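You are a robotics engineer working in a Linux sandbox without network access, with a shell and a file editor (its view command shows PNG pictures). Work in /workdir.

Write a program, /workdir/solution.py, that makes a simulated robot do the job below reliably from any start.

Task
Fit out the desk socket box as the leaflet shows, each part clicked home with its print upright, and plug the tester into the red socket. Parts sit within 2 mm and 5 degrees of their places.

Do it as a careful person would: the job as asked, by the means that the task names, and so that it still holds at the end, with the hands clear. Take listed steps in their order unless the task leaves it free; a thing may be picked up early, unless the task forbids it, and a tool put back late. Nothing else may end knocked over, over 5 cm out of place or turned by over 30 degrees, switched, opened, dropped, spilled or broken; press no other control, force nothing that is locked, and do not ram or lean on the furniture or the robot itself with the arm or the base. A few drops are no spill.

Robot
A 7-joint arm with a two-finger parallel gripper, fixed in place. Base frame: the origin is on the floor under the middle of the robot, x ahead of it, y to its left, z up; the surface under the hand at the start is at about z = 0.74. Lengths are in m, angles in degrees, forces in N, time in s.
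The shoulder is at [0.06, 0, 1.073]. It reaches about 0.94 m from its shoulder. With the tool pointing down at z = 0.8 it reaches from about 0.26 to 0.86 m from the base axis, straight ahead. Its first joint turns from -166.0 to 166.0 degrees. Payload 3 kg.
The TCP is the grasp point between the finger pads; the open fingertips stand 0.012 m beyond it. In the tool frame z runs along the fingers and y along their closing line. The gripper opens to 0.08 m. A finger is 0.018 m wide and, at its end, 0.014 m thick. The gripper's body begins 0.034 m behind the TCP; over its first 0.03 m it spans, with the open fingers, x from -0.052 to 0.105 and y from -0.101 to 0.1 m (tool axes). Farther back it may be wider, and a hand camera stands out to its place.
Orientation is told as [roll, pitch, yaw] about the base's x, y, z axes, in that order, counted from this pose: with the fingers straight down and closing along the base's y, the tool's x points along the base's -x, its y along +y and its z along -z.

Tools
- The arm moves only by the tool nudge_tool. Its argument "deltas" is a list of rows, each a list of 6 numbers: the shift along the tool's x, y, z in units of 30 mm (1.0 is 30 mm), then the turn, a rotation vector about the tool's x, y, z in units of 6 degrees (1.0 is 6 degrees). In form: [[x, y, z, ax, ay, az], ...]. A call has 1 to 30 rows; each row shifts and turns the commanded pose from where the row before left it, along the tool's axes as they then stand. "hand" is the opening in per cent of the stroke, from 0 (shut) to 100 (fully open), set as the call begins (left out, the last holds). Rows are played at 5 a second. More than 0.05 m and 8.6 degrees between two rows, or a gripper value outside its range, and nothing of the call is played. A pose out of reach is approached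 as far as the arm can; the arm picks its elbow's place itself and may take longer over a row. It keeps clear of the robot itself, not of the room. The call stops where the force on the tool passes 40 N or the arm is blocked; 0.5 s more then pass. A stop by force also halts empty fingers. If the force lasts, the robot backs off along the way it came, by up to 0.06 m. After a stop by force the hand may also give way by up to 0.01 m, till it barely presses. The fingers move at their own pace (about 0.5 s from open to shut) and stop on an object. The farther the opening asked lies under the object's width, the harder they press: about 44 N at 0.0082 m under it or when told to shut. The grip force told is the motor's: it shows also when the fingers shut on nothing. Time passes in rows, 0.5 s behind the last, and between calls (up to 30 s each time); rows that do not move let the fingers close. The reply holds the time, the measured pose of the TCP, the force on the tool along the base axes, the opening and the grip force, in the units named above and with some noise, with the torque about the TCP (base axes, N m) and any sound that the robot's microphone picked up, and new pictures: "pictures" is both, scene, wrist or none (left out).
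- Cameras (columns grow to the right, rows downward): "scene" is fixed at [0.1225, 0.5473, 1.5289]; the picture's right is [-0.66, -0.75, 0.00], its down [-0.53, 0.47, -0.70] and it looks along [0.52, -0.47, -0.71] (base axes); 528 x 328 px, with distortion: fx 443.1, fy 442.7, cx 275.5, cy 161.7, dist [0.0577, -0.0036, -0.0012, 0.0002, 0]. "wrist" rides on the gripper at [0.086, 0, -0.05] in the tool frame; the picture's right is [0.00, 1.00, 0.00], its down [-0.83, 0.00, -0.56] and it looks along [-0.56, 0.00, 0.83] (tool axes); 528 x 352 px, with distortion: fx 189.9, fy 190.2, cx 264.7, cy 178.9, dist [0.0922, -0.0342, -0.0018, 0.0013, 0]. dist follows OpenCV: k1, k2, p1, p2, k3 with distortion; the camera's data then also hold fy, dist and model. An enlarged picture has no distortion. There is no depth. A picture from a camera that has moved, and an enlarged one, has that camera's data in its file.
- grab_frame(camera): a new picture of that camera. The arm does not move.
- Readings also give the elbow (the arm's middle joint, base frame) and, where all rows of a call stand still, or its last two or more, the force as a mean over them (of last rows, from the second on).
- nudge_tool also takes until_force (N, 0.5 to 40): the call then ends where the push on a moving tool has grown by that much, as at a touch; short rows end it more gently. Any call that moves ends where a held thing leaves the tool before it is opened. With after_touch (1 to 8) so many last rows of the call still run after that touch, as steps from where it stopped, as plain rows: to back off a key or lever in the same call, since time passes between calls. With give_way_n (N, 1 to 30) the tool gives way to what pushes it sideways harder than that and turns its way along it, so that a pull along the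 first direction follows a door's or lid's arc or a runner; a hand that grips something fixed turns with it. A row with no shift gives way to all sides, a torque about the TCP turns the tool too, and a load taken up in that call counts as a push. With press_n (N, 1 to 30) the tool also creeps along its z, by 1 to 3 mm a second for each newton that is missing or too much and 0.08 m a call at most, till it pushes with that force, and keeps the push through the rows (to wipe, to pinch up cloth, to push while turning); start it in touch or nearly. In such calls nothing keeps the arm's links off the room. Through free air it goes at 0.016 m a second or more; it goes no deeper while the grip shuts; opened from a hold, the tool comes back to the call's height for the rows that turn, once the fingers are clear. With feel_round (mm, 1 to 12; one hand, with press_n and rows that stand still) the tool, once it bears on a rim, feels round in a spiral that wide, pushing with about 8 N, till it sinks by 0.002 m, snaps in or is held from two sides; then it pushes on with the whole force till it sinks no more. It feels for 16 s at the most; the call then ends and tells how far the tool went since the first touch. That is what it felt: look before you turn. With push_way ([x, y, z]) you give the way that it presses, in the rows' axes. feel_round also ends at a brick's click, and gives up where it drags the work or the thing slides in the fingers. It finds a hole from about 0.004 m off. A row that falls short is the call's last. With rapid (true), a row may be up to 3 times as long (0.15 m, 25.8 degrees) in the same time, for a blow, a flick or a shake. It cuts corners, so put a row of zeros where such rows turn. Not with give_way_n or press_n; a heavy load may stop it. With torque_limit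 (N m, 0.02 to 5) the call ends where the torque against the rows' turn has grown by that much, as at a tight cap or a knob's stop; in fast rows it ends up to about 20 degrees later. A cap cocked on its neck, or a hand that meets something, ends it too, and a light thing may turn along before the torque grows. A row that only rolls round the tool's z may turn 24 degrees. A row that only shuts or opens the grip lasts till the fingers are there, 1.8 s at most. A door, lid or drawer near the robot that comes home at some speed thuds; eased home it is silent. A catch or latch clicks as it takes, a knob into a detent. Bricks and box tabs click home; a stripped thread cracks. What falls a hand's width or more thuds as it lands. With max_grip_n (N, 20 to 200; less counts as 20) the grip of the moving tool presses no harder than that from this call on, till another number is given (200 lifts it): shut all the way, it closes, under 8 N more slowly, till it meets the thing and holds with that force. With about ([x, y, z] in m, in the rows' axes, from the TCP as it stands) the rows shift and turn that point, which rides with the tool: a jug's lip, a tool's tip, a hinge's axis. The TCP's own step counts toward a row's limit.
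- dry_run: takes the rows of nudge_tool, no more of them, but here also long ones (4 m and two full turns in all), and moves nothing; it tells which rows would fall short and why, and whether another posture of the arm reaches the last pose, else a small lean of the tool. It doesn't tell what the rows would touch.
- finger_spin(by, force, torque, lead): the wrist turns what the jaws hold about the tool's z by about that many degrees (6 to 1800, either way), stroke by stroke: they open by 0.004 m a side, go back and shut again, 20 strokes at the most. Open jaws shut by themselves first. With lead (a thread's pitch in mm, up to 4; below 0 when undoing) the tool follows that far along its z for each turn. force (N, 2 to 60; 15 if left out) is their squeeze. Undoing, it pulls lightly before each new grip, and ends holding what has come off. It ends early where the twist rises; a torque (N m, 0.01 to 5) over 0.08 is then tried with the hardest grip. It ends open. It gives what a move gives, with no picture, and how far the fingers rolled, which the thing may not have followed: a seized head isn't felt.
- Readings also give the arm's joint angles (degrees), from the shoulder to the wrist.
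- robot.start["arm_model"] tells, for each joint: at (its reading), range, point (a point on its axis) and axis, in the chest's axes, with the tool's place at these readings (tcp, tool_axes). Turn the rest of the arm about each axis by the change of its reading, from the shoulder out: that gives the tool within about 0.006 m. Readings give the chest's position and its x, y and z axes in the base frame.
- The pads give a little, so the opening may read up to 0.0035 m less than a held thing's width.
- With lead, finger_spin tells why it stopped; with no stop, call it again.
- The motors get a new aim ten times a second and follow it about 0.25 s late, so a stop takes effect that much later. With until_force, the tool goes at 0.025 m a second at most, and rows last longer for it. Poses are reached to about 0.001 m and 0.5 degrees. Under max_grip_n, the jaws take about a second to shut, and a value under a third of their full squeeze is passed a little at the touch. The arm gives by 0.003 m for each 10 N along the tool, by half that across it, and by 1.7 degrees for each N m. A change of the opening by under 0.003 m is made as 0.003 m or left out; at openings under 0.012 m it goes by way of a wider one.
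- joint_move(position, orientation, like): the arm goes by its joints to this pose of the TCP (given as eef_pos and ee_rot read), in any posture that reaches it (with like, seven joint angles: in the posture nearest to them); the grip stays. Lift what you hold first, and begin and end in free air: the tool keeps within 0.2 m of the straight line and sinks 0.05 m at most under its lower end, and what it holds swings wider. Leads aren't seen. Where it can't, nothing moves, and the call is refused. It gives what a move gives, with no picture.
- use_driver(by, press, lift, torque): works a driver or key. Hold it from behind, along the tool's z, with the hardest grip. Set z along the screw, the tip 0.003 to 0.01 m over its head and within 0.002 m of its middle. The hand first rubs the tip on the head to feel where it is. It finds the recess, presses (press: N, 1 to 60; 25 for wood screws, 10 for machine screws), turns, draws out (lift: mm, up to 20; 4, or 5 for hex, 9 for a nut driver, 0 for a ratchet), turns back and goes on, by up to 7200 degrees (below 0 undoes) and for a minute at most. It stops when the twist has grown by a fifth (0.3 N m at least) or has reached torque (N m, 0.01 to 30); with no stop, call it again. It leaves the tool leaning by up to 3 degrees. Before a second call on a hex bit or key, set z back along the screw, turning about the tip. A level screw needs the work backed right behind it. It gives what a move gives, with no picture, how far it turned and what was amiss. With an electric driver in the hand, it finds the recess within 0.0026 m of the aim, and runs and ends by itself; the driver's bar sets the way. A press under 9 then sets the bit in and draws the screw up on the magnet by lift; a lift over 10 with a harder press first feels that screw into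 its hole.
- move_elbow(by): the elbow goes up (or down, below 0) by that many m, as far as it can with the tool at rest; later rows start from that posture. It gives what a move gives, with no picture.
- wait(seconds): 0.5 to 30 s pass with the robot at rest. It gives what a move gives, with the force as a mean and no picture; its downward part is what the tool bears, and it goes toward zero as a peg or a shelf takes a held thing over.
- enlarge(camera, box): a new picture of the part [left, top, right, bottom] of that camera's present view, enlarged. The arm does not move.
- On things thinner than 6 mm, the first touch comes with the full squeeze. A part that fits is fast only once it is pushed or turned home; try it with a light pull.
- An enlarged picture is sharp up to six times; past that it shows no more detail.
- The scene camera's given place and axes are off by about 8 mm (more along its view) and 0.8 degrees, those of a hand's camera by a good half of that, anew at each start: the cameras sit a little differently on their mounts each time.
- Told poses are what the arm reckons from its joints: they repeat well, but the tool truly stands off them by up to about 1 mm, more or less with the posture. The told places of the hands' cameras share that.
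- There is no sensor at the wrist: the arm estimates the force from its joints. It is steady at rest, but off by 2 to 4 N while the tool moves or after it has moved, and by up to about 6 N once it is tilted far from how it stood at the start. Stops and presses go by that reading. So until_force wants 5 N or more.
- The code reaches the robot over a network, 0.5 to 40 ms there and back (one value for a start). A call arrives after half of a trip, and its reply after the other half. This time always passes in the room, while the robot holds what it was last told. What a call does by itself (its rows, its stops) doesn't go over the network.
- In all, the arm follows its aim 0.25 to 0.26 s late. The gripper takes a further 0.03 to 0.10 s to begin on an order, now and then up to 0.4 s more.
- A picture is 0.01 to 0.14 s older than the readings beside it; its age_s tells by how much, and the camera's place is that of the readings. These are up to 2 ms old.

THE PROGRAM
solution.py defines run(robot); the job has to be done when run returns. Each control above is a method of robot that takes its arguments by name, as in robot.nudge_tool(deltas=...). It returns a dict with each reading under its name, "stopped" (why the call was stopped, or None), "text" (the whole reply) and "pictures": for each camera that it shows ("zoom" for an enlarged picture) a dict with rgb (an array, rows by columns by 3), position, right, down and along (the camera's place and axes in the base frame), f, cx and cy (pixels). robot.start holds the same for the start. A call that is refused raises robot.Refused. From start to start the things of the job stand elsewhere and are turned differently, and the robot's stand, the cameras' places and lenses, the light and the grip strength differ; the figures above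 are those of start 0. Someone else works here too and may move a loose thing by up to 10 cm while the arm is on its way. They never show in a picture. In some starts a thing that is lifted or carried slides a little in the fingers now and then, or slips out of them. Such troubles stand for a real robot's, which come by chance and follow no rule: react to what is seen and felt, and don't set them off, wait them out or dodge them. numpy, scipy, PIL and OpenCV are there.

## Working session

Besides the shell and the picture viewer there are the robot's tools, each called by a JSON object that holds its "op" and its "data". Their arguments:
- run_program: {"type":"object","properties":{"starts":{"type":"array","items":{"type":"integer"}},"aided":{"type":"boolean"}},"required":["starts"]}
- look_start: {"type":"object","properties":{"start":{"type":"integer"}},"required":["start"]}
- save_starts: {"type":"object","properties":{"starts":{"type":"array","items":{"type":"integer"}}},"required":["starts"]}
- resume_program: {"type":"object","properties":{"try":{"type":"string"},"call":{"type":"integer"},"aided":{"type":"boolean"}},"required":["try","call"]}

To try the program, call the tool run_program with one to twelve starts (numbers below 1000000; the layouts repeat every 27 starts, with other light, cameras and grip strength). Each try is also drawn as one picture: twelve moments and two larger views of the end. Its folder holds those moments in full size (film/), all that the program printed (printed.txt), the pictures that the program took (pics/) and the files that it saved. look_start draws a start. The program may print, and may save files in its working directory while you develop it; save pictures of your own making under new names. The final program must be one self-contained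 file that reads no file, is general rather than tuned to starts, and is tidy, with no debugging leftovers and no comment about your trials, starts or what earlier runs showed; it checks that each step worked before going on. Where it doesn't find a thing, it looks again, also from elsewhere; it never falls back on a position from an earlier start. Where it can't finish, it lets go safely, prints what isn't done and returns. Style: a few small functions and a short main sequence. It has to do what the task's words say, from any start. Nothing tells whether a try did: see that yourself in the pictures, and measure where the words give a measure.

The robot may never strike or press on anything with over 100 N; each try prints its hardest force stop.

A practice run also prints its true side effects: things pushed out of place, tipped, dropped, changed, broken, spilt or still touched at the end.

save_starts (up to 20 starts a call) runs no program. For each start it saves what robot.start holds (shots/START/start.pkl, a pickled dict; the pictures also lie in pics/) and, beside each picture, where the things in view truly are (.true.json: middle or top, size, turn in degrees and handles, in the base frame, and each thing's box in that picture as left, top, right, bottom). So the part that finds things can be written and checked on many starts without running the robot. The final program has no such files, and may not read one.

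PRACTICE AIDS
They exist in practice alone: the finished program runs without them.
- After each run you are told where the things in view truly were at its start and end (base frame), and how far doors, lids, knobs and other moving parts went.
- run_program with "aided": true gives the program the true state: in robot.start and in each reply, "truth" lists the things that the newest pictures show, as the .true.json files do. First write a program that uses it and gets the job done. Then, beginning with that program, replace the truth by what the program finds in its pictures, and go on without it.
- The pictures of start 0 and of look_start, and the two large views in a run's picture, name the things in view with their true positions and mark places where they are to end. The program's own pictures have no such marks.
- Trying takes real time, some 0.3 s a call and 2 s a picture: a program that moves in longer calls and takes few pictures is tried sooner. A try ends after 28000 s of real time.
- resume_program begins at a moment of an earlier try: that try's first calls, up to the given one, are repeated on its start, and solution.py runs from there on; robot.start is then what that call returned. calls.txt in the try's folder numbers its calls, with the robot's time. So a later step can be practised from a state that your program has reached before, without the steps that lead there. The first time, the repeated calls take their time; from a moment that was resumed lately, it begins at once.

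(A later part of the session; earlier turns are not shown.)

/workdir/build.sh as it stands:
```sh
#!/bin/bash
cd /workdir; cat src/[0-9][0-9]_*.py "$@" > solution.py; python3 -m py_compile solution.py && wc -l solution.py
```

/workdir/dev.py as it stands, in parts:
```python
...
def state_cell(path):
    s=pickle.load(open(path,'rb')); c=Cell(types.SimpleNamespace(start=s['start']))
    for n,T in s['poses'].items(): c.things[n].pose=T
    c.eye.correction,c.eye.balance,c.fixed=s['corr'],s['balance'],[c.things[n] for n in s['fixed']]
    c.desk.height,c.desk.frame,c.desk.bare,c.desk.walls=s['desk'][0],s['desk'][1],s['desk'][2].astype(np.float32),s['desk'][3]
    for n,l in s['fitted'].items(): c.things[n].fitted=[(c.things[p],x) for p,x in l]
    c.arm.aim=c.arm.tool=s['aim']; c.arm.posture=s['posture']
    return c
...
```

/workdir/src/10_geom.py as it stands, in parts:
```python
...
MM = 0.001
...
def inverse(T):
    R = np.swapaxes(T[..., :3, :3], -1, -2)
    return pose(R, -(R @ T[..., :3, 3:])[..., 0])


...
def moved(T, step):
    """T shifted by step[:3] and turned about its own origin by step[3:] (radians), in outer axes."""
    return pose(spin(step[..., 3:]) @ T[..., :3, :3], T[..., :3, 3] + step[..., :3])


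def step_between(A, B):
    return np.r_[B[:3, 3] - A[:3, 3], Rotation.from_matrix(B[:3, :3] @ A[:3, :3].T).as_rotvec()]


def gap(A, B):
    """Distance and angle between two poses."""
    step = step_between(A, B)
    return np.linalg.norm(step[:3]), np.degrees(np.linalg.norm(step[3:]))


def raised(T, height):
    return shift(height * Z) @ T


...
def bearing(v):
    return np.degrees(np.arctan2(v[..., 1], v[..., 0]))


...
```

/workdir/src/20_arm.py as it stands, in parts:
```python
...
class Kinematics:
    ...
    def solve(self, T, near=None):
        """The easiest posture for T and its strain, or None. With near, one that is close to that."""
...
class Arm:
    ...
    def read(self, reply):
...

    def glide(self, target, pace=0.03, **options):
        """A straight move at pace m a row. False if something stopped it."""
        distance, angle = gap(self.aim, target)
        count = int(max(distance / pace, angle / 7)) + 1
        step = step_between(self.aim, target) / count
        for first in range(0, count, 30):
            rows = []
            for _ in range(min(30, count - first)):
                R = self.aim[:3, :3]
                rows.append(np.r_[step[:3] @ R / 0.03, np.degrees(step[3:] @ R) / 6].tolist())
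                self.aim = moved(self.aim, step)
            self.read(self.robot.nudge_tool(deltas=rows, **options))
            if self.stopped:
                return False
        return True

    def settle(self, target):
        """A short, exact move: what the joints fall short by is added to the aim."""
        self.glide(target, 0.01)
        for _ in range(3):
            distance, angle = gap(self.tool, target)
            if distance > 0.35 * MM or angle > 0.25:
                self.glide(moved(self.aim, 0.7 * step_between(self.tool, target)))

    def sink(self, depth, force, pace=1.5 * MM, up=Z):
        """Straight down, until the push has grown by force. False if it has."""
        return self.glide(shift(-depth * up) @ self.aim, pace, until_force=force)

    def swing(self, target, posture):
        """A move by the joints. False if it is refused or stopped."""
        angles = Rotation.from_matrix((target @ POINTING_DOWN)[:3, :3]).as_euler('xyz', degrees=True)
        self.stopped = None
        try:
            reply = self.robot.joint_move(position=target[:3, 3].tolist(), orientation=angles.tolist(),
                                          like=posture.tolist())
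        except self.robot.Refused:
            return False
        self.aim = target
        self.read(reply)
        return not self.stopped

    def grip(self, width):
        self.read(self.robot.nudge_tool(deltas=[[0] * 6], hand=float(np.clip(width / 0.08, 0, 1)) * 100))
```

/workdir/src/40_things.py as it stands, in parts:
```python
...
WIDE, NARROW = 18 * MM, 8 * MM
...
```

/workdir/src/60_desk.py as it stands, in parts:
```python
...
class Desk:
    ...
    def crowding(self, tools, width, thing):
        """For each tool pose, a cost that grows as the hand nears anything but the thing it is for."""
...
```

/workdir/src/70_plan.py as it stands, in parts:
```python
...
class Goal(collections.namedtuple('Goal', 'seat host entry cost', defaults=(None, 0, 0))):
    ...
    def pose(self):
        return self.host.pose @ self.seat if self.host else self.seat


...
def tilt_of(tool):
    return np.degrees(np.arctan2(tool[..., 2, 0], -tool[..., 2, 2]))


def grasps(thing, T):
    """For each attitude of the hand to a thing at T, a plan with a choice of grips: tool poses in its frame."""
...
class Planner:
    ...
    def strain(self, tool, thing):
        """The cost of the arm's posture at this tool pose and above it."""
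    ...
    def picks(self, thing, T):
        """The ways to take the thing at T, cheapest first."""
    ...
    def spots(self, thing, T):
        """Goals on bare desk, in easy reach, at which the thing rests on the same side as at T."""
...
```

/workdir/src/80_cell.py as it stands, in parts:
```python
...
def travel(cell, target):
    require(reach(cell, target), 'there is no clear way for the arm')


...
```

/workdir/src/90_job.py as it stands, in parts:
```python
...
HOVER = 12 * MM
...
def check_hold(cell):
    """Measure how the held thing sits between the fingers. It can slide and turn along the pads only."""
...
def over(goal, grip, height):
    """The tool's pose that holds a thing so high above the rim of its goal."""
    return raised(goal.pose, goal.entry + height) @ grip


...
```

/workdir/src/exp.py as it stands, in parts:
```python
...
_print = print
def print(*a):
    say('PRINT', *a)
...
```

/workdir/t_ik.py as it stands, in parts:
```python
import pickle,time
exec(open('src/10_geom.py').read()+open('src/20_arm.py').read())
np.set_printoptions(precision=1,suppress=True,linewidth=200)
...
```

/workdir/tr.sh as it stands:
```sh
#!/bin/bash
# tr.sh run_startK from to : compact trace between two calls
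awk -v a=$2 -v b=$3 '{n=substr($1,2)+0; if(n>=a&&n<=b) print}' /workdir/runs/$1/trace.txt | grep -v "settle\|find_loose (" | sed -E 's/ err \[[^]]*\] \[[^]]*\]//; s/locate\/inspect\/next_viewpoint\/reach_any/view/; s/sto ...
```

View /workdir/tmp/m.png

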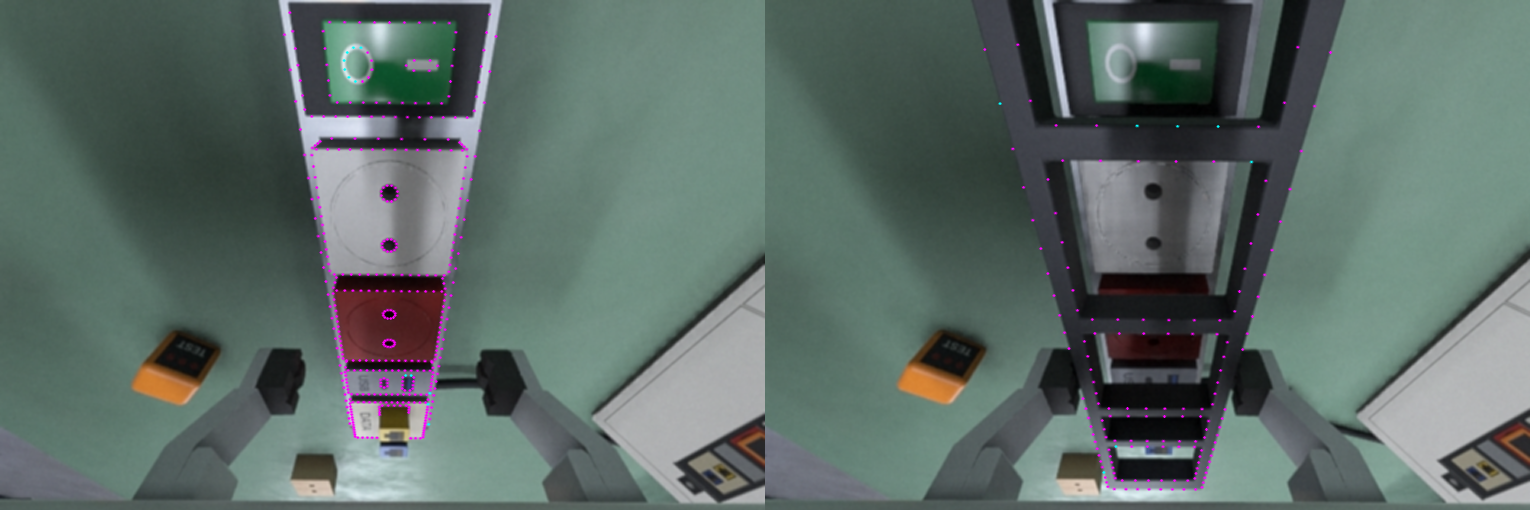

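```bash
cd /workdir && python3 - <<'E'
def cut(f,start,end,new):
    s=open(f).read(); i=s.index(start); j=s.index(end,i) if end else len(s); open(f,'w').write(s[:i]+new+s[j:])
cut('src/20_arm.py','    def glide(','    def settle(','''    def follow(self, path, **options):
        """Move through a list of poses, one a row. False if something stopped it."""
        for first in range(0, len(path), 30):
            rows = []
            for T in path[first:first + 30]:
                step, R = step_between(self.aim, T), self.aim[:3, :3]
                rows.append(np.r_[step[:3] @ R / 0.03, np.degrees(step[3:] @ R) / 6].tolist())
                self.aim = T
            self.read(self.robot.nudge_tool(deltas=rows, **options))
            if self.stopped:
                return False
        return True

    def glide(self, target, pace=0.03, **options):
        """A straight move at pace m a row. False if something stopped it."""
        distance, angle = gap(self.aim, target)
        shares = np.linspace(0, 1, int(max(distance / pace, angle / 7)) + 2)[1:]
        return self.follow(moved(self.aim, np.outer(shares, step_between(self.aim, target))), **options)

''')
s=open('src/20_arm.py').read()
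s=s.replace('''    def swing(''','''    def wiggle(self, centre, radius):
        """Circle twice round a pose, twisting a little to and fro."""
        angles = np.linspace(0, 4 * np.pi, 24)[:, None]
        twists = np.radians(0.6) * np.sin(2.25 * angles) * Z
        self.follow(moved(centre, np.c_[radius * (np.cos(angles) * X + np.sin(angles) * Y), twists]))

    def swing(''')
open('src/20_arm.py','w').write(s)
E
cat > src/x1.py <<'E'
def push_home(cell, goal):
    arm = cell.arm; rng = np.random.default_rng(1); out = []
    travel(cell, over(goal, cell.grip, HOVER)); check_hold(cell)
    for k in range(14):
        a = rng.uniform(0, 6.28); r = (0, 0, 0.8, 1.2, 1.5, 1.8, 2.2)[k % 7]; yaw = rng.uniform(-0.4, 0.4)
        arm.glide(over(goal, cell.grip, HOVER), 0.005)
        if k % 3 == 0: check_hold(cell)
        T = moved(over(goal, cell.grip, 2.5 * MM), np.r_[r * MM * np.cos(a), r * MM * np.sin(a), 0, 0, 0, np.radians(yaw)])
        arm.settle(T); rim = over(goal, cell.grip, 0)[2, 3]; s = f'r{r} y{yaw:.1f}'
        if not arm.sink(8.5 * MM, 6):
            s += f' z{(arm.tool[2, 3] - rim) * 1000:.1f}'; z0 = arm.tool[2, 3]
            for radius in (1, 1.8, 2.6):
                arm.wiggle(raised(T, z0 - T[2, 3] - 4.5 * MM), radius * MM)
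                s += f' >{(arm.tool[2, 3] - z0) * 1000:.1f}'
                if arm.tool[2, 3] < z0 - 2.3 * MM: break
        s += f' at{((inverse(goal.pose) @ arm.tool @ inverse(cell.grip))[:2, 3] * 1000).round(1)}'
        arm.glide(arm.tool); arm.glide(raised(arm.aim, 0.012), 0.003); out.append(s)
    _print(' | '.join(out)); raise SystemExit
E
./build.sh src/exp.py src/x1.py; cp runs/017_start4/state_bezel.pkl resume.pkl; grep "==== fit bezel" runs/017_start4/trace.txt runs/017_start7/trace.txt
```

```text
1665 solution.py
runs/017_start4/trace.txt:[527] ==== fit bezel
runs/017_start7/trace.txt:[525] ==== fit bezel
```

{"op": "resume_program", "data": {"try": "017_start4", "call": 527, "aided": true}}

```text
start 4: the program ran to its end; ended at 950 s after 182 calls; force stops 0; side effects: sb bezel is still touched; picture: runs/018_start4/film.png
truly, at the start (base frame, m): white socket module middle [0.247, 0.456, 0.761], turned 13.0 degrees; red socket module middle [0.187, 0.673, 0.761], turned -29.0 degrees; switch module middle [0.358, 0.531, 0.751], turned 141.0 degrees; charger module middle [0.474, 0.63, 0.751], turned 136.0 degrees; data module middle [0.495, 0.186, 0.761], turned -38.0 degrees; yellow network jack middle [0.592, 0.427, 0.747], turned 138.0 degrees; blue network jack middle [0.473, 0.448, 0.747], turned -56.0 degrees; socket box bezel middle [0.313, 0.81, 0.746], turned -21.0 degrees; socket tester middle [0.39, 0.393, 0.757], turned -175.0 degrees
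truly, at the end (base frame, m): white socket module middle [0.401, 0.61, 0.773], turned 135.0 degrees; red socket module middle [0.438, 0.573, 0.773], turned -45.0 degrees; switch module middle [0.371, 0.64, 0.774], turned -45.0 degrees; charger module middle [0.468, 0.543, 0.773], turned -45.0 degrees; yellow network jack middle [0.492, 0.524, 0.791], turned -45.0 degrees; blue network jack middle [0.508, 0.508, 0.791], turned -45.0 degrees; socket box bezel middle [0.437, 0.573, 0.807], turned -45.0 degrees; socket tester middle [0.39, 0.393, 0.757], turned -175.0 degrees; leaflet middle [0.653, 0.809, 0.873], turned -52.0 degrees
r0 y0.4 z-0.2 >-0.2 >-5.1 at[ 0.6 -0. ] | r0 y0.4 z-1.2 >-4.5 at[ 0.3 -0.1] | r0.8 y-0.1 z-0.2 >-0.8 >-5.3 at[0.1 0.1] | r1.2 y-0.1 z-0.7 >-4.3 at[ 0.5 -0.8] | r1.5 y-0.4 z-0.2 >-5.2 at[ 0.6 -1. ] | r1.8 y0.0 z-0.4 >0.3 >0.2 >-4.0 at[ 0.4 -0.3] | r2.2 y0.2 z-0.2 >-0.3 >-5.3 at[-0.2  0.1] | r0 y-0.0 at[-0.  -0.1] | r0 y-0.1 z0.1 >-4.4 at[-0.  -0.1] | r0.8 y-0.2 z-0.3 >-0.3 >-5.3 at[0.4 0.1] | r1.2 y-0.2 z-0.3 >-5.0 at[ 0.1 -0.9] | r1.5 y0.4 z-0.3 >-0.2 >-0.1 >-4.4 at[ 0.3 -0.6] | r1.8 y0.2 z-0.3 >-0.2 >-4.8 at[ 0.4 -0.1] | r2.2 y-0.2 at[-0.6 -1.1]
```

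```bash
cd /workdir && for s in 1 9; do grep REFUSED runs/017_start$s/trace.txt | sed -E "s/'position': array//; s/'orientation': array//; s/'like': array//; s/REFUSED joint_move//" | awk '{k=$0; sub(/^\[[0-9]+\]/,"",k); if(!(k in a)){a[k]=1; print}}' | cut -c1-230 | head -9; done; ./tr.sh 017_start9 380 393 | grep -v REFUSED; cat > t16.py <<'E'
from dev import *
c=state_cell('runs/017_start3/state_yellow.pkl'); t=c.things['yellow']; print(t.pose, c.kinematics.shoulder, inverse(c.desk.frame)@t.pose[:,3])
for pick in grasps(t,t.pose):
    tot=pick.cost+c.desk.crowding(t.pose@pick.grip,pick.span+NARROW,t); T=t.pose@pick.grip[tot.argmin()]
    q,s=c.kinematics.solve(T)
    if q is not None: print(round(bearing(T[:3,1])-90),round(tilt_of(T)),round(tot.min(),1),q.round(),round(s,1),c.planner.strain(T,t), c.kinematics.solve(raised(T,0.09),q)[0] is not None)
print(len(c.planner.spots(t,t.pose)), len(c.planner.picks(t,t.pose)))
E
python3 t16.py
```

```text
[199]  [-6. 15. 7. 139. 60. 45. 38.] [0.515 0.09 0.844] {([0.577, -0.175, 0.866]), ([0.002, -50.002, 90.302]), ([-30.899, 32.402, -0.655, 107.528, 42.33 , 76.713, -146.])} it found no way there; nothing moved
[331]  [17. -65. 49. 169. 48. 77. -150.] [0.17 0.241 0.983] {([0.116, 0.251, 0.987]), ([-0. , 5. , -24.39]), ([14.723, -89.722, 58.009, 168.909, 62.235, 98.897, 49.])} it found no way there; nothing moved
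[332]  [51. -2. 20. 134. 1. 48. -185.] [0.221 0.473 0.988] {([0.116, 0.251, 0.987]), ([-0. , 5. , -24.39]), ([14.723, -89.722, 58.009, 168.909, 62.235, 98.897, 49.])} it found no way there; nothing moved
[332]  [51. -2. 20. 134. 1. 48. -185.] [0.221 0.473 0.988] {([0.203, 0.479, 0.988]), ([0. , 0. , -64.39]), ([-24.102, -75.987, 78.203, 127.726, 71.778, 90.523, 91.])} it found no way there; nothing moved
[334]  [100. -2. -22. 134. -1. 48. 103.] [0.169 0.488 0.988] {([0.116, 0.251, 0.987]), ([-0. , 5. , -24.39]), ([14.723, -89.722, 58.009, 168.909, 62.235, 98.897, 49.])} it found no way there; nothing moved
[338]  [100. -2. -22. 134. -1. 48. 103.] [0.169 0.488 0.988] {([0.08 , 0.267, 0.982]), ([0. , -5. , -24.39]), ([37.936, -71.21 , 55.72 , 168.609, 48.262, 76.371, 73.])} it found no way there; nothing moved
[339]  [40. -3. 40. 134. 2. 48. 103.] [0.145 0.492 0.988] {([0.08 , 0.267, 0.982]), ([0. , -5. , -24.39]), ([37.936, -71.21 , 55.72 , 168.609, 48.262, 76.371, 73.])} it found no way there; nothing moved
[340]  [63. -2. 19. 134. 1. 48. 106.] [0.128 0.495 0.987] {([0.08 , 0.267, 0.982]), ([0. , -5. , -24.39]), ([37.936, -71.21 , 55.72 , 168.609, 48.262, 76.371, 73.])} it found no way there; nothing moved
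[341]  [41. -3. 42. 134. 2. 48. 106.] [0.118 0.496 0.988] {([0.08 , 0.267, 0.982]), ([0. , -5. , -24.39]), ([37.936, -71.21 , 55.72 , 168.609, 48.262, 76.371, 73.])} it found no way there; nothing moved
[385]  [101. 34. 5. 86. -3. 61. -73.] [-0.126 0.682 0.966] {([-0.153, 0.681, 0.836]), ([-0.013, -0.059, -7.966]), ([130.838, 50.516, -30.046, 84.693, 28.987, 52.65 , 100.])} it found no way there; nothing moved
[385]  [101. 34. 5. 86. -3. 61. -73.] [-0.126 0.682 0.966] {([-0.153, 0.681, 0.871]), ([-0.013, -0.059, -7.966]), ([132.735, 47.816, -32.842, 84.918, 28.944, 55.881, 100.])} it found no way there; nothing moved
[385]  [101. 34. 5. 86. -3. 61. -73.] [-0.126 0.682 0.966] {([-0.153, 0.681, 0.921]), ([-0.013, -0.059, -7.966]), ([130.524, 42.329, -30.137, 84.532, 23.046, 59.368, 103.])} it found no way there; nothing moved
[386]  [77. -2. 29. 134. 2. 48. -161.] [-0.08 0.48 0.99] {([-0.153, 0.681, 0.836]), ([-0.013, -0.059, -7.966]), ([130.838, 50.516, -30.046, 84.693, 28.987, 52.65 , 100.])} it found no way there; nothing moved
[387]  [78. -2. 29. 134. 2. 48. -203.] [-0.086 0.478 0.989] {([-0.153, 0.681, 0.871]), ([-0.013, -0.059, -7.966]), ([132.735, 47.816, -32.842, 84.918, 28.944, 55.881, 100.])} it found no way there; nothing moved
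[389]  [54. -4. 53. 134. 4. 48. 113.] [-0.09 0.477 0.99] {([-0.153, 0.681, 0.836]), ([-0.013, -0.059, -7.966]), ([130.838, 50.516, -30.046, 84.693, 28.987, 52.65 , 100.])} it found no way there; nothing moved
[391]  [54. -3. 53. 134. 4. 48. 113.] [-0.09 0.477 0.99] {([-0.153, 0.681, 0.871]), ([-0.013, -0.059, -7.966]), ([132.735, 47.816, -32.842, 84.918, 28.944, 55.881, 100.])} it found no way there; nothing moved
[393]  [54. -3. 53. 134. 4. 48. 113.] [-0.09 0.477 0.99] {([-0.153, 0.681, 0.921]), ([-0.013, -0.059, -7.966]), ([130.524, 42.329, -30.137, 84.532, 23.046, 59.368, 103.])} it found no way there; nothing moved
[400]  [105. 33. 5. 87. -3. 60. 71.] [-0.168 0.665 0.965] {([-0.153, 0.681, 0.836]), ([-0.036, -0.029, -7.997]), ([130.845, 50.357, -29.987, 84.946, 28.952, 52.541, 100.])} it found no way there; nothing moved
[380] push_home/let_go t491 [152.4 669. 849.8] F [-2.4 0.9 0.1] w25.9 
[381] pic 82 looks_home
[381] measure blue: d[-0.5 1.6 0.5] tilt 1.0/0 yaw -0.1/0.0 z 0.791 q0.72 moved [-0. -0. 0.8]
[381] looks_home True blue: d[-0.5 1.6 -0.3] tilt 0.1/0 yaw -0.0/0.0 z 0.791
[381] ==== fit bezel
[382] view/reach/swing t493 [-127.4 681.3 965.9] F [-0.6 0.6 1.] w25.9 
[383] pic 83 recheck
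[384] pic 84 inspect
[384] inspect bezel: d[-0.2 2. -0.6] tilt 0.1/0 yaw -98.0/-98.0 z 0.746 q0.89
[384] plan bezel cost 2.8 grip [0. -3. 10.5] span 60 tilts -0 0 goal [-0.061 0.485 0.745]
[385] take/grip t497 [-126.4 682. 966.1] F [-2.8 1.8 1.9] w68.6 
[386] take/travel/swing t499 [-80.5 480.4 989.5] F [-2.9 1.9 1.7] w68.6 
[387] take/travel/swing t501 [-86.1 478.5 989.2] F [-4.5 1.2 0.3] w68.6 
[388] take/travel/swing t502 [-86.1 478.5 989.2] F [-4.6 1.2 0.1] w68.6 
[389] take/travel/swing t510 [-89.8 477. 989.6] F [-4.9 0.7 -0.1] w68.6 
[390] take/travel/swing t511 [-89.8 477.1 989.6] F [-4.9 0.7 -0.1] w68.6 
[391] take/travel/swing t511 [-89.8 477.1 989.6] F [-4.9 0.7 -0.1] w68.6 
[392] take/travel/swing t512 [-89.8 477.1 989.6] F [-4.9 0.7 0.] w68.6 
[393] take/travel/swing t513 [-89.8 477.1 989.6] F [-4.9 0.7 -0.1] w68.6 
[393] PRINT Setback: there is no clear way for the arm.
[[-0.937  0.    -0.35   0.667]
 [ 0.35  -0.    -0.937  0.629]
 [-0.    -1.    -0.     0.748]
 [ 0.     0.     0.     1.   ]] [0.06  0.    1.073] [-0.027  0.151  0.008  1.   ]
-110 50 5.4 [ 45.  85.   6.  38.  55.  18. 106.] 1.4 inf True
70 -40 inf [ 44.  81.   4.  47.  38.  20. -59.] 0.2 inf True
36 0
```

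```bash
cd /workdir && wc -l src/*.py && cat src/10_geom.py src/20_arm.py
```

```text
  111 src/10_geom.py
  155 src/20_arm.py
  137 src/30_eye.py
  159 src/40_things.py
  288 src/50_fit.py
    4 src/55_tumble.py
   85 src/60_desk.py
  138 src/70_plan.py
   92 src/80_cell.py
  176 src/85_find.py
  188 src/90_job.py
   47 src/base0.py
  114 src/exp.py
   43 src/kin0.py
   18 src/x1.py
 1755 total
"""Fit out the desk socket box: five modules, two jacks, the bezel, then the tester.

Every thing is found by fitting its model to wrist-camera pictures. Parts that lie on their side
are stood up on the wooden block and taken again from above. A pose is a 4 x 4 matrix in the base
frame, lengths are in m and angles in degrees unless a name says otherwise.
"""
import collections
import contextlib
import itertools

import cv2
import numpy as np
from scipy.spatial import ConvexHull
from scipy.spatial.transform import Rotation

MM = 0.001
X, Y, Z = np.eye(3)
DESK_GUESS = 0.74


class Setback(Exception):
    """A step did not work, and has to be looked at anew."""


def require(condition, complaint):
    if not condition:
        raise Setback(complaint)


@contextlib.contextmanager
def setbacks_told():
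    """Print a setback, and go on after the block that it ended."""
    try:
        yield
    except Setback as setback:
        print(f'Setback: {setback}.')


# ---------------------------------------------------------------- poses

def pose(rotation=np.eye(3), place=(0, 0, 0)):
    rotation, place = np.asarray(rotation, float), np.asarray(place, float)
    T = np.zeros(np.broadcast_shapes(rotation.shape[:-2], place.shape[:-1]) + (4, 4))
    T[..., :3, :3], T[..., :3, 3], T[..., 3, 3] = rotation, place, 1
    return T


def shift(place):
    return pose(place=place)


def spin(vector):
    """Rotation matrices of rotation vectors in radians."""
    vector = np.asarray(vector, float)
    return Rotation.from_rotvec(vector.reshape(-1, 3)).as_matrix().reshape(vector.shape + (3,))


def turn(axis, angle):
    return pose(spin(np.radians(angle)[..., None] * axis))


def inverse(T):
    R = np.swapaxes(T[..., :3, :3], -1, -2)
    return pose(R, -(R @ T[..., :3, 3:])[..., 0])


def carry(T, points):
    return points @ np.swapaxes(T[..., :3, :3], -1, -2) + T[..., None, :3, 3]


def moved(T, step):
    """T shifted by step[:3] and turned about its own origin by step[3:] (radians), in outer axes."""
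    return pose(spin(step[..., 3:]) @ T[..., :3, :3], T[..., :3, 3] + step[..., :3])


def step_between(A, B):
    return np.r_[B[:3, 3] - A[:3, 3], Rotation.from_matrix(B[:3, :3] @ A[:3, :3].T).as_rotvec()]


def gap(A, B):
    """Distance and angle between two poses."""
    step = step_between(A, B)
    return np.linalg.norm(step[:3]), np.degrees(np.linalg.norm(step[3:]))


def raised(T, height):
    return shift(height * Z) @ T


def unit(v):
    return v / (np.linalg.norm(v, axis=-1, keepdims=True) + 1e-12)


def bearing(v):
    return np.degrees(np.arctan2(v[..., 1], v[..., 0]))


def grid(*axes):
    return np.stack(np.meshgrid(*axes, indexing='ij'), -1).reshape(-1, len(axes)).astype(float)


SIGNS = grid([-1, 1], [-1, 1], [-1, 1])
QUARTER_TURNS = pose(Rotation.create_group('O').as_matrix().round())
POINTING_DOWN = pose(np.diag([-1.0, 1.0, -1.0]))


def hand_turn(yaw, tilt=0.0):
    """The tool's attitude. A positive tilt lifts the camera's side of the hand."""
    return turn(Z, yaw) @ turn(Y, tilt) @ POINTING_DOWN


# ---------------------------------------------------------------- the arm

def told_pose(reply):
    rotation = Rotation.from_euler('xyz', reply['ee_rot'], degrees=True).as_matrix()
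    return pose(rotation, reply['eef_pos']) @ POINTING_DOWN


def angle_about(axis, start, end):
    return np.arctan2(np.cross(start, end) @ axis, (start * end).sum(-1) - (start @ axis) * (end @ axis))


def two_turns(outer, inner, start, end, branch):
    """Angles about two square axes that take start to end; NaN where there are none."""
    a, b = end @ outer, start @ inner
    rest = (start * start).sum(-1) - a * a - b * b
    c = branch * np.sqrt(np.where(rest > 0, rest, np.nan))
    middle = a[:, None] * outer + b[:, None] * inner + c[:, None] * np.cross(outer, inner)
    return angle_about(outer, middle, end), angle_about(inner, start, middle)


class Kinematics:
    """The arm's joints, from the model that comes with the start."""

    def __init__(self, start):
        model, chest = start['arm_model'], pose(np.array(start['chest axes']).T, start['chest position'])
        self.zero = np.array(model['at'])
        self.low, self.high = np.array(model['range']).T
        self.points = carry(chest, np.array(model['point']))
        self.axes = unit(np.array(model['axis']) @ chest[:3, :3].T)
        self.home = told_pose(start)
        self.shoulder, self.wrist = self.points[1], self.points[5]

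    def joint(self, i, radians):
        K = np.cross(np.eye(3), self.axes[i])
        R = np.eye(3) + np.sin(radians)[:, None, None] * K + (1 - np.cos(radians))[:, None, None] * (K @ K)
        return pose(R, self.points[i] - R @ self.points[i])

    def forward(self, postures):
        """The tool's poses, and the centres of balls that cover the wrist and forearm."""
        T = np.eye(4)
        for i, angles in enumerate(np.radians(postures - self.zero).T):
            T = T @ self.joint(i, angles)
            if i == 4:
                balls = [(0, 0), (0, 0.08), (0.09, 0.07), (0.18, 0.04), (0.27, 0)]
                forearm = carry(T, np.array([self.wrist - a * self.axes[4] + b * self.axes[5] for a, b in balls]))
        T = T @ self.home
        return T, np.concatenate([forearm, carry(T, np.outer([-0.135, -0.18, -0.24], Z))], 1)

    def postures(self, T):
        """Joint angles that reach T, one row for each of many angles of the last joint."""
        last, wrist_branch, shoulder_branch = grid(np.arange(self.low[6], self.high[6], 3), [-1, 1], [-1, 1]).T
        q7 = np.radians(last - self.zero[6])
        chain = T @ inverse(self.home) @ self.joint(6, -q7)
        shoulder = carry(inverse(chain), self.shoulder[None])[:, 0] - self.wrist
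        axis = self.axes[3]
        upper, fore = self.shoulder - self.points[3], self.wrist - self.points[3]
        cosine = (upper @ upper + fore @ fore - (shoulder ** 2).sum(1)) / (2 * np.sqrt(upper @ upper * (fore @ fore)))
        stretched = np.radians(self.zero[3]) - (angle_about(axis, -upper, fore) % (2 * np.pi))
        q4 = np.pi - np.arccos(np.where(abs(cosine) < 1, cosine, np.nan)) + stretched - np.radians(self.zero[3])
        bent = carry(self.joint(3, -q4), self.shoulder[None])[:, 0] - self.wrist
        q5, q6 = two_turns(self.axes[4], self.axes[5], shoulder, bent, wrist_branch)
        R = (chain @ self.joint(5, -q6) @ self.joint(4, -q5) @ self.joint(3, -q4))[:, :3, :3]
        q1, q2 = two_turns(self.axes[0], self.axes[1], np.tile(self.axes[2], (len(R), 1)), R @ self.axes[2],
                           shoulder_branch)
        R = (self.joint(1, -q2) @ self.joint(0, -q1))[:, :3, :3] @ R
        q3 = angle_about(self.axes[2], self.axes[3], R @ self.axes[3])
        middle = (self.low + self.high) / 2
        q = (np.degrees(np.c_[q1, q2, q3, q4, q5, q6, q7]) + self.zero - middle + 180) % 360 - 180 + middle
        return q[((q > self.low + 5) & (q < self.high - 5)).all(1)]

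    def solve(self, T, near=None):
        """The easiest posture for T and its strain, or None. With near, one that is close to that."""
        q = self.postures(T)
        if not len(q):
            return None, np.inf
        slack = np.minimum(q - self.low, self.high - q)
        strain = ((np.maximum(25 - slack, 0) / 15) ** 2).sum(1) + (q[:, 2] / 45) ** 2 + (q[:, 4] / 110) ** 4
        strain += (np.maximum(42 - q[:, 3], 0) / 10) ** 2 + (np.maximum(12 - q[:, 5], 0) / 15) ** 2
        best = np.argmin(strain if near is None else strain + (((q - near) / 15) ** 2).sum(1))
        return q[best], strain[best]


class Arm:
    """The robot's motions. aim is the commanded pose, tool the measured one."""

    def __init__(self, robot):
        self.robot = robot
        self.kinematics = Kinematics(robot.start)
        self.sounds = []
        self.read(robot.start)
        self.aim = self.tool

    def read(self, reply):
        self.tool, self.posture = told_pose(reply), np.array(reply['joint angles'])
        self.force, self.width = np.array(reply['force']), reply['grip_width']
        self.stopped = reply['stopped']
        if reply.get('heard'):
            self.sounds.append(str(reply['heard']))
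        if self.stopped:
            self.aim = self.tool

    def follow(self, path, **options):
        """Move through a list of poses, one a row. False if something stopped it."""
        for first in range(0, len(path), 30):
            rows = []
            for T in path[first:first + 30]:
                step, R = step_between(self.aim, T), self.aim[:3, :3]
                rows.append(np.r_[step[:3] @ R / 0.03, np.degrees(step[3:] @ R) / 6].tolist())
                self.aim = T
            self.read(self.robot.nudge_tool(deltas=rows, **options))
            if self.stopped:
                return False
        return True

    def glide(self, target, pace=0.03, **options):
        """A straight move at pace m a row. False if something stopped it."""
        distance, angle = gap(self.aim, target)
        shares = np.linspace(0, 1, int(max(distance / pace, angle / 7)) + 2)[1:]
        return self.follow(moved(self.aim, np.outer(shares, step_between(self.aim, target))), **options)

    def settle(self, target):
        """A short, exact move: what the joints fall short by is added to the aim."""
        self.glide(target, 0.01)
        for _ in range(3):
            distance, angle = gap(self.tool, target)
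            if distance > 0.35 * MM or angle > 0.25:
                self.glide(moved(self.aim, 0.7 * step_between(self.tool, target)))

    def sink(self, depth, force, pace=1.5 * MM, up=Z):
        """Straight down, until the push has grown by force. False if it has."""
        return self.glide(shift(-depth * up) @ self.aim, pace, until_force=force)

    def wiggle(self, centre, radius):
        """Circle twice round a pose, twisting a little to and fro."""
        angles = np.linspace(0, 4 * np.pi, 24)[:, None]
        twists = np.radians(0.6) * np.sin(2.25 * angles) * Z
        self.follow(moved(centre, np.c_[radius * (np.cos(angles) * X + np.sin(angles) * Y), twists]))

    def swing(self, target, posture):
        """A move by the joints. False if it is refused or stopped."""
        angles = Rotation.from_matrix((target @ POINTING_DOWN)[:3, :3]).as_euler('xyz', degrees=True)
        self.stopped = None
        try:
            reply = self.robot.joint_move(position=target[:3, 3].tolist(), orientation=angles.tolist(),
                                          like=posture.tolist())
        except self.robot.Refused:
            return False
        self.aim = target
        self.read(reply)
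        return not self.stopped

    def grip(self, width):
        self.read(self.robot.nudge_tool(deltas=[[0] * 6], hand=float(np.clip(width / 0.08, 0, 1)) * 100))
```

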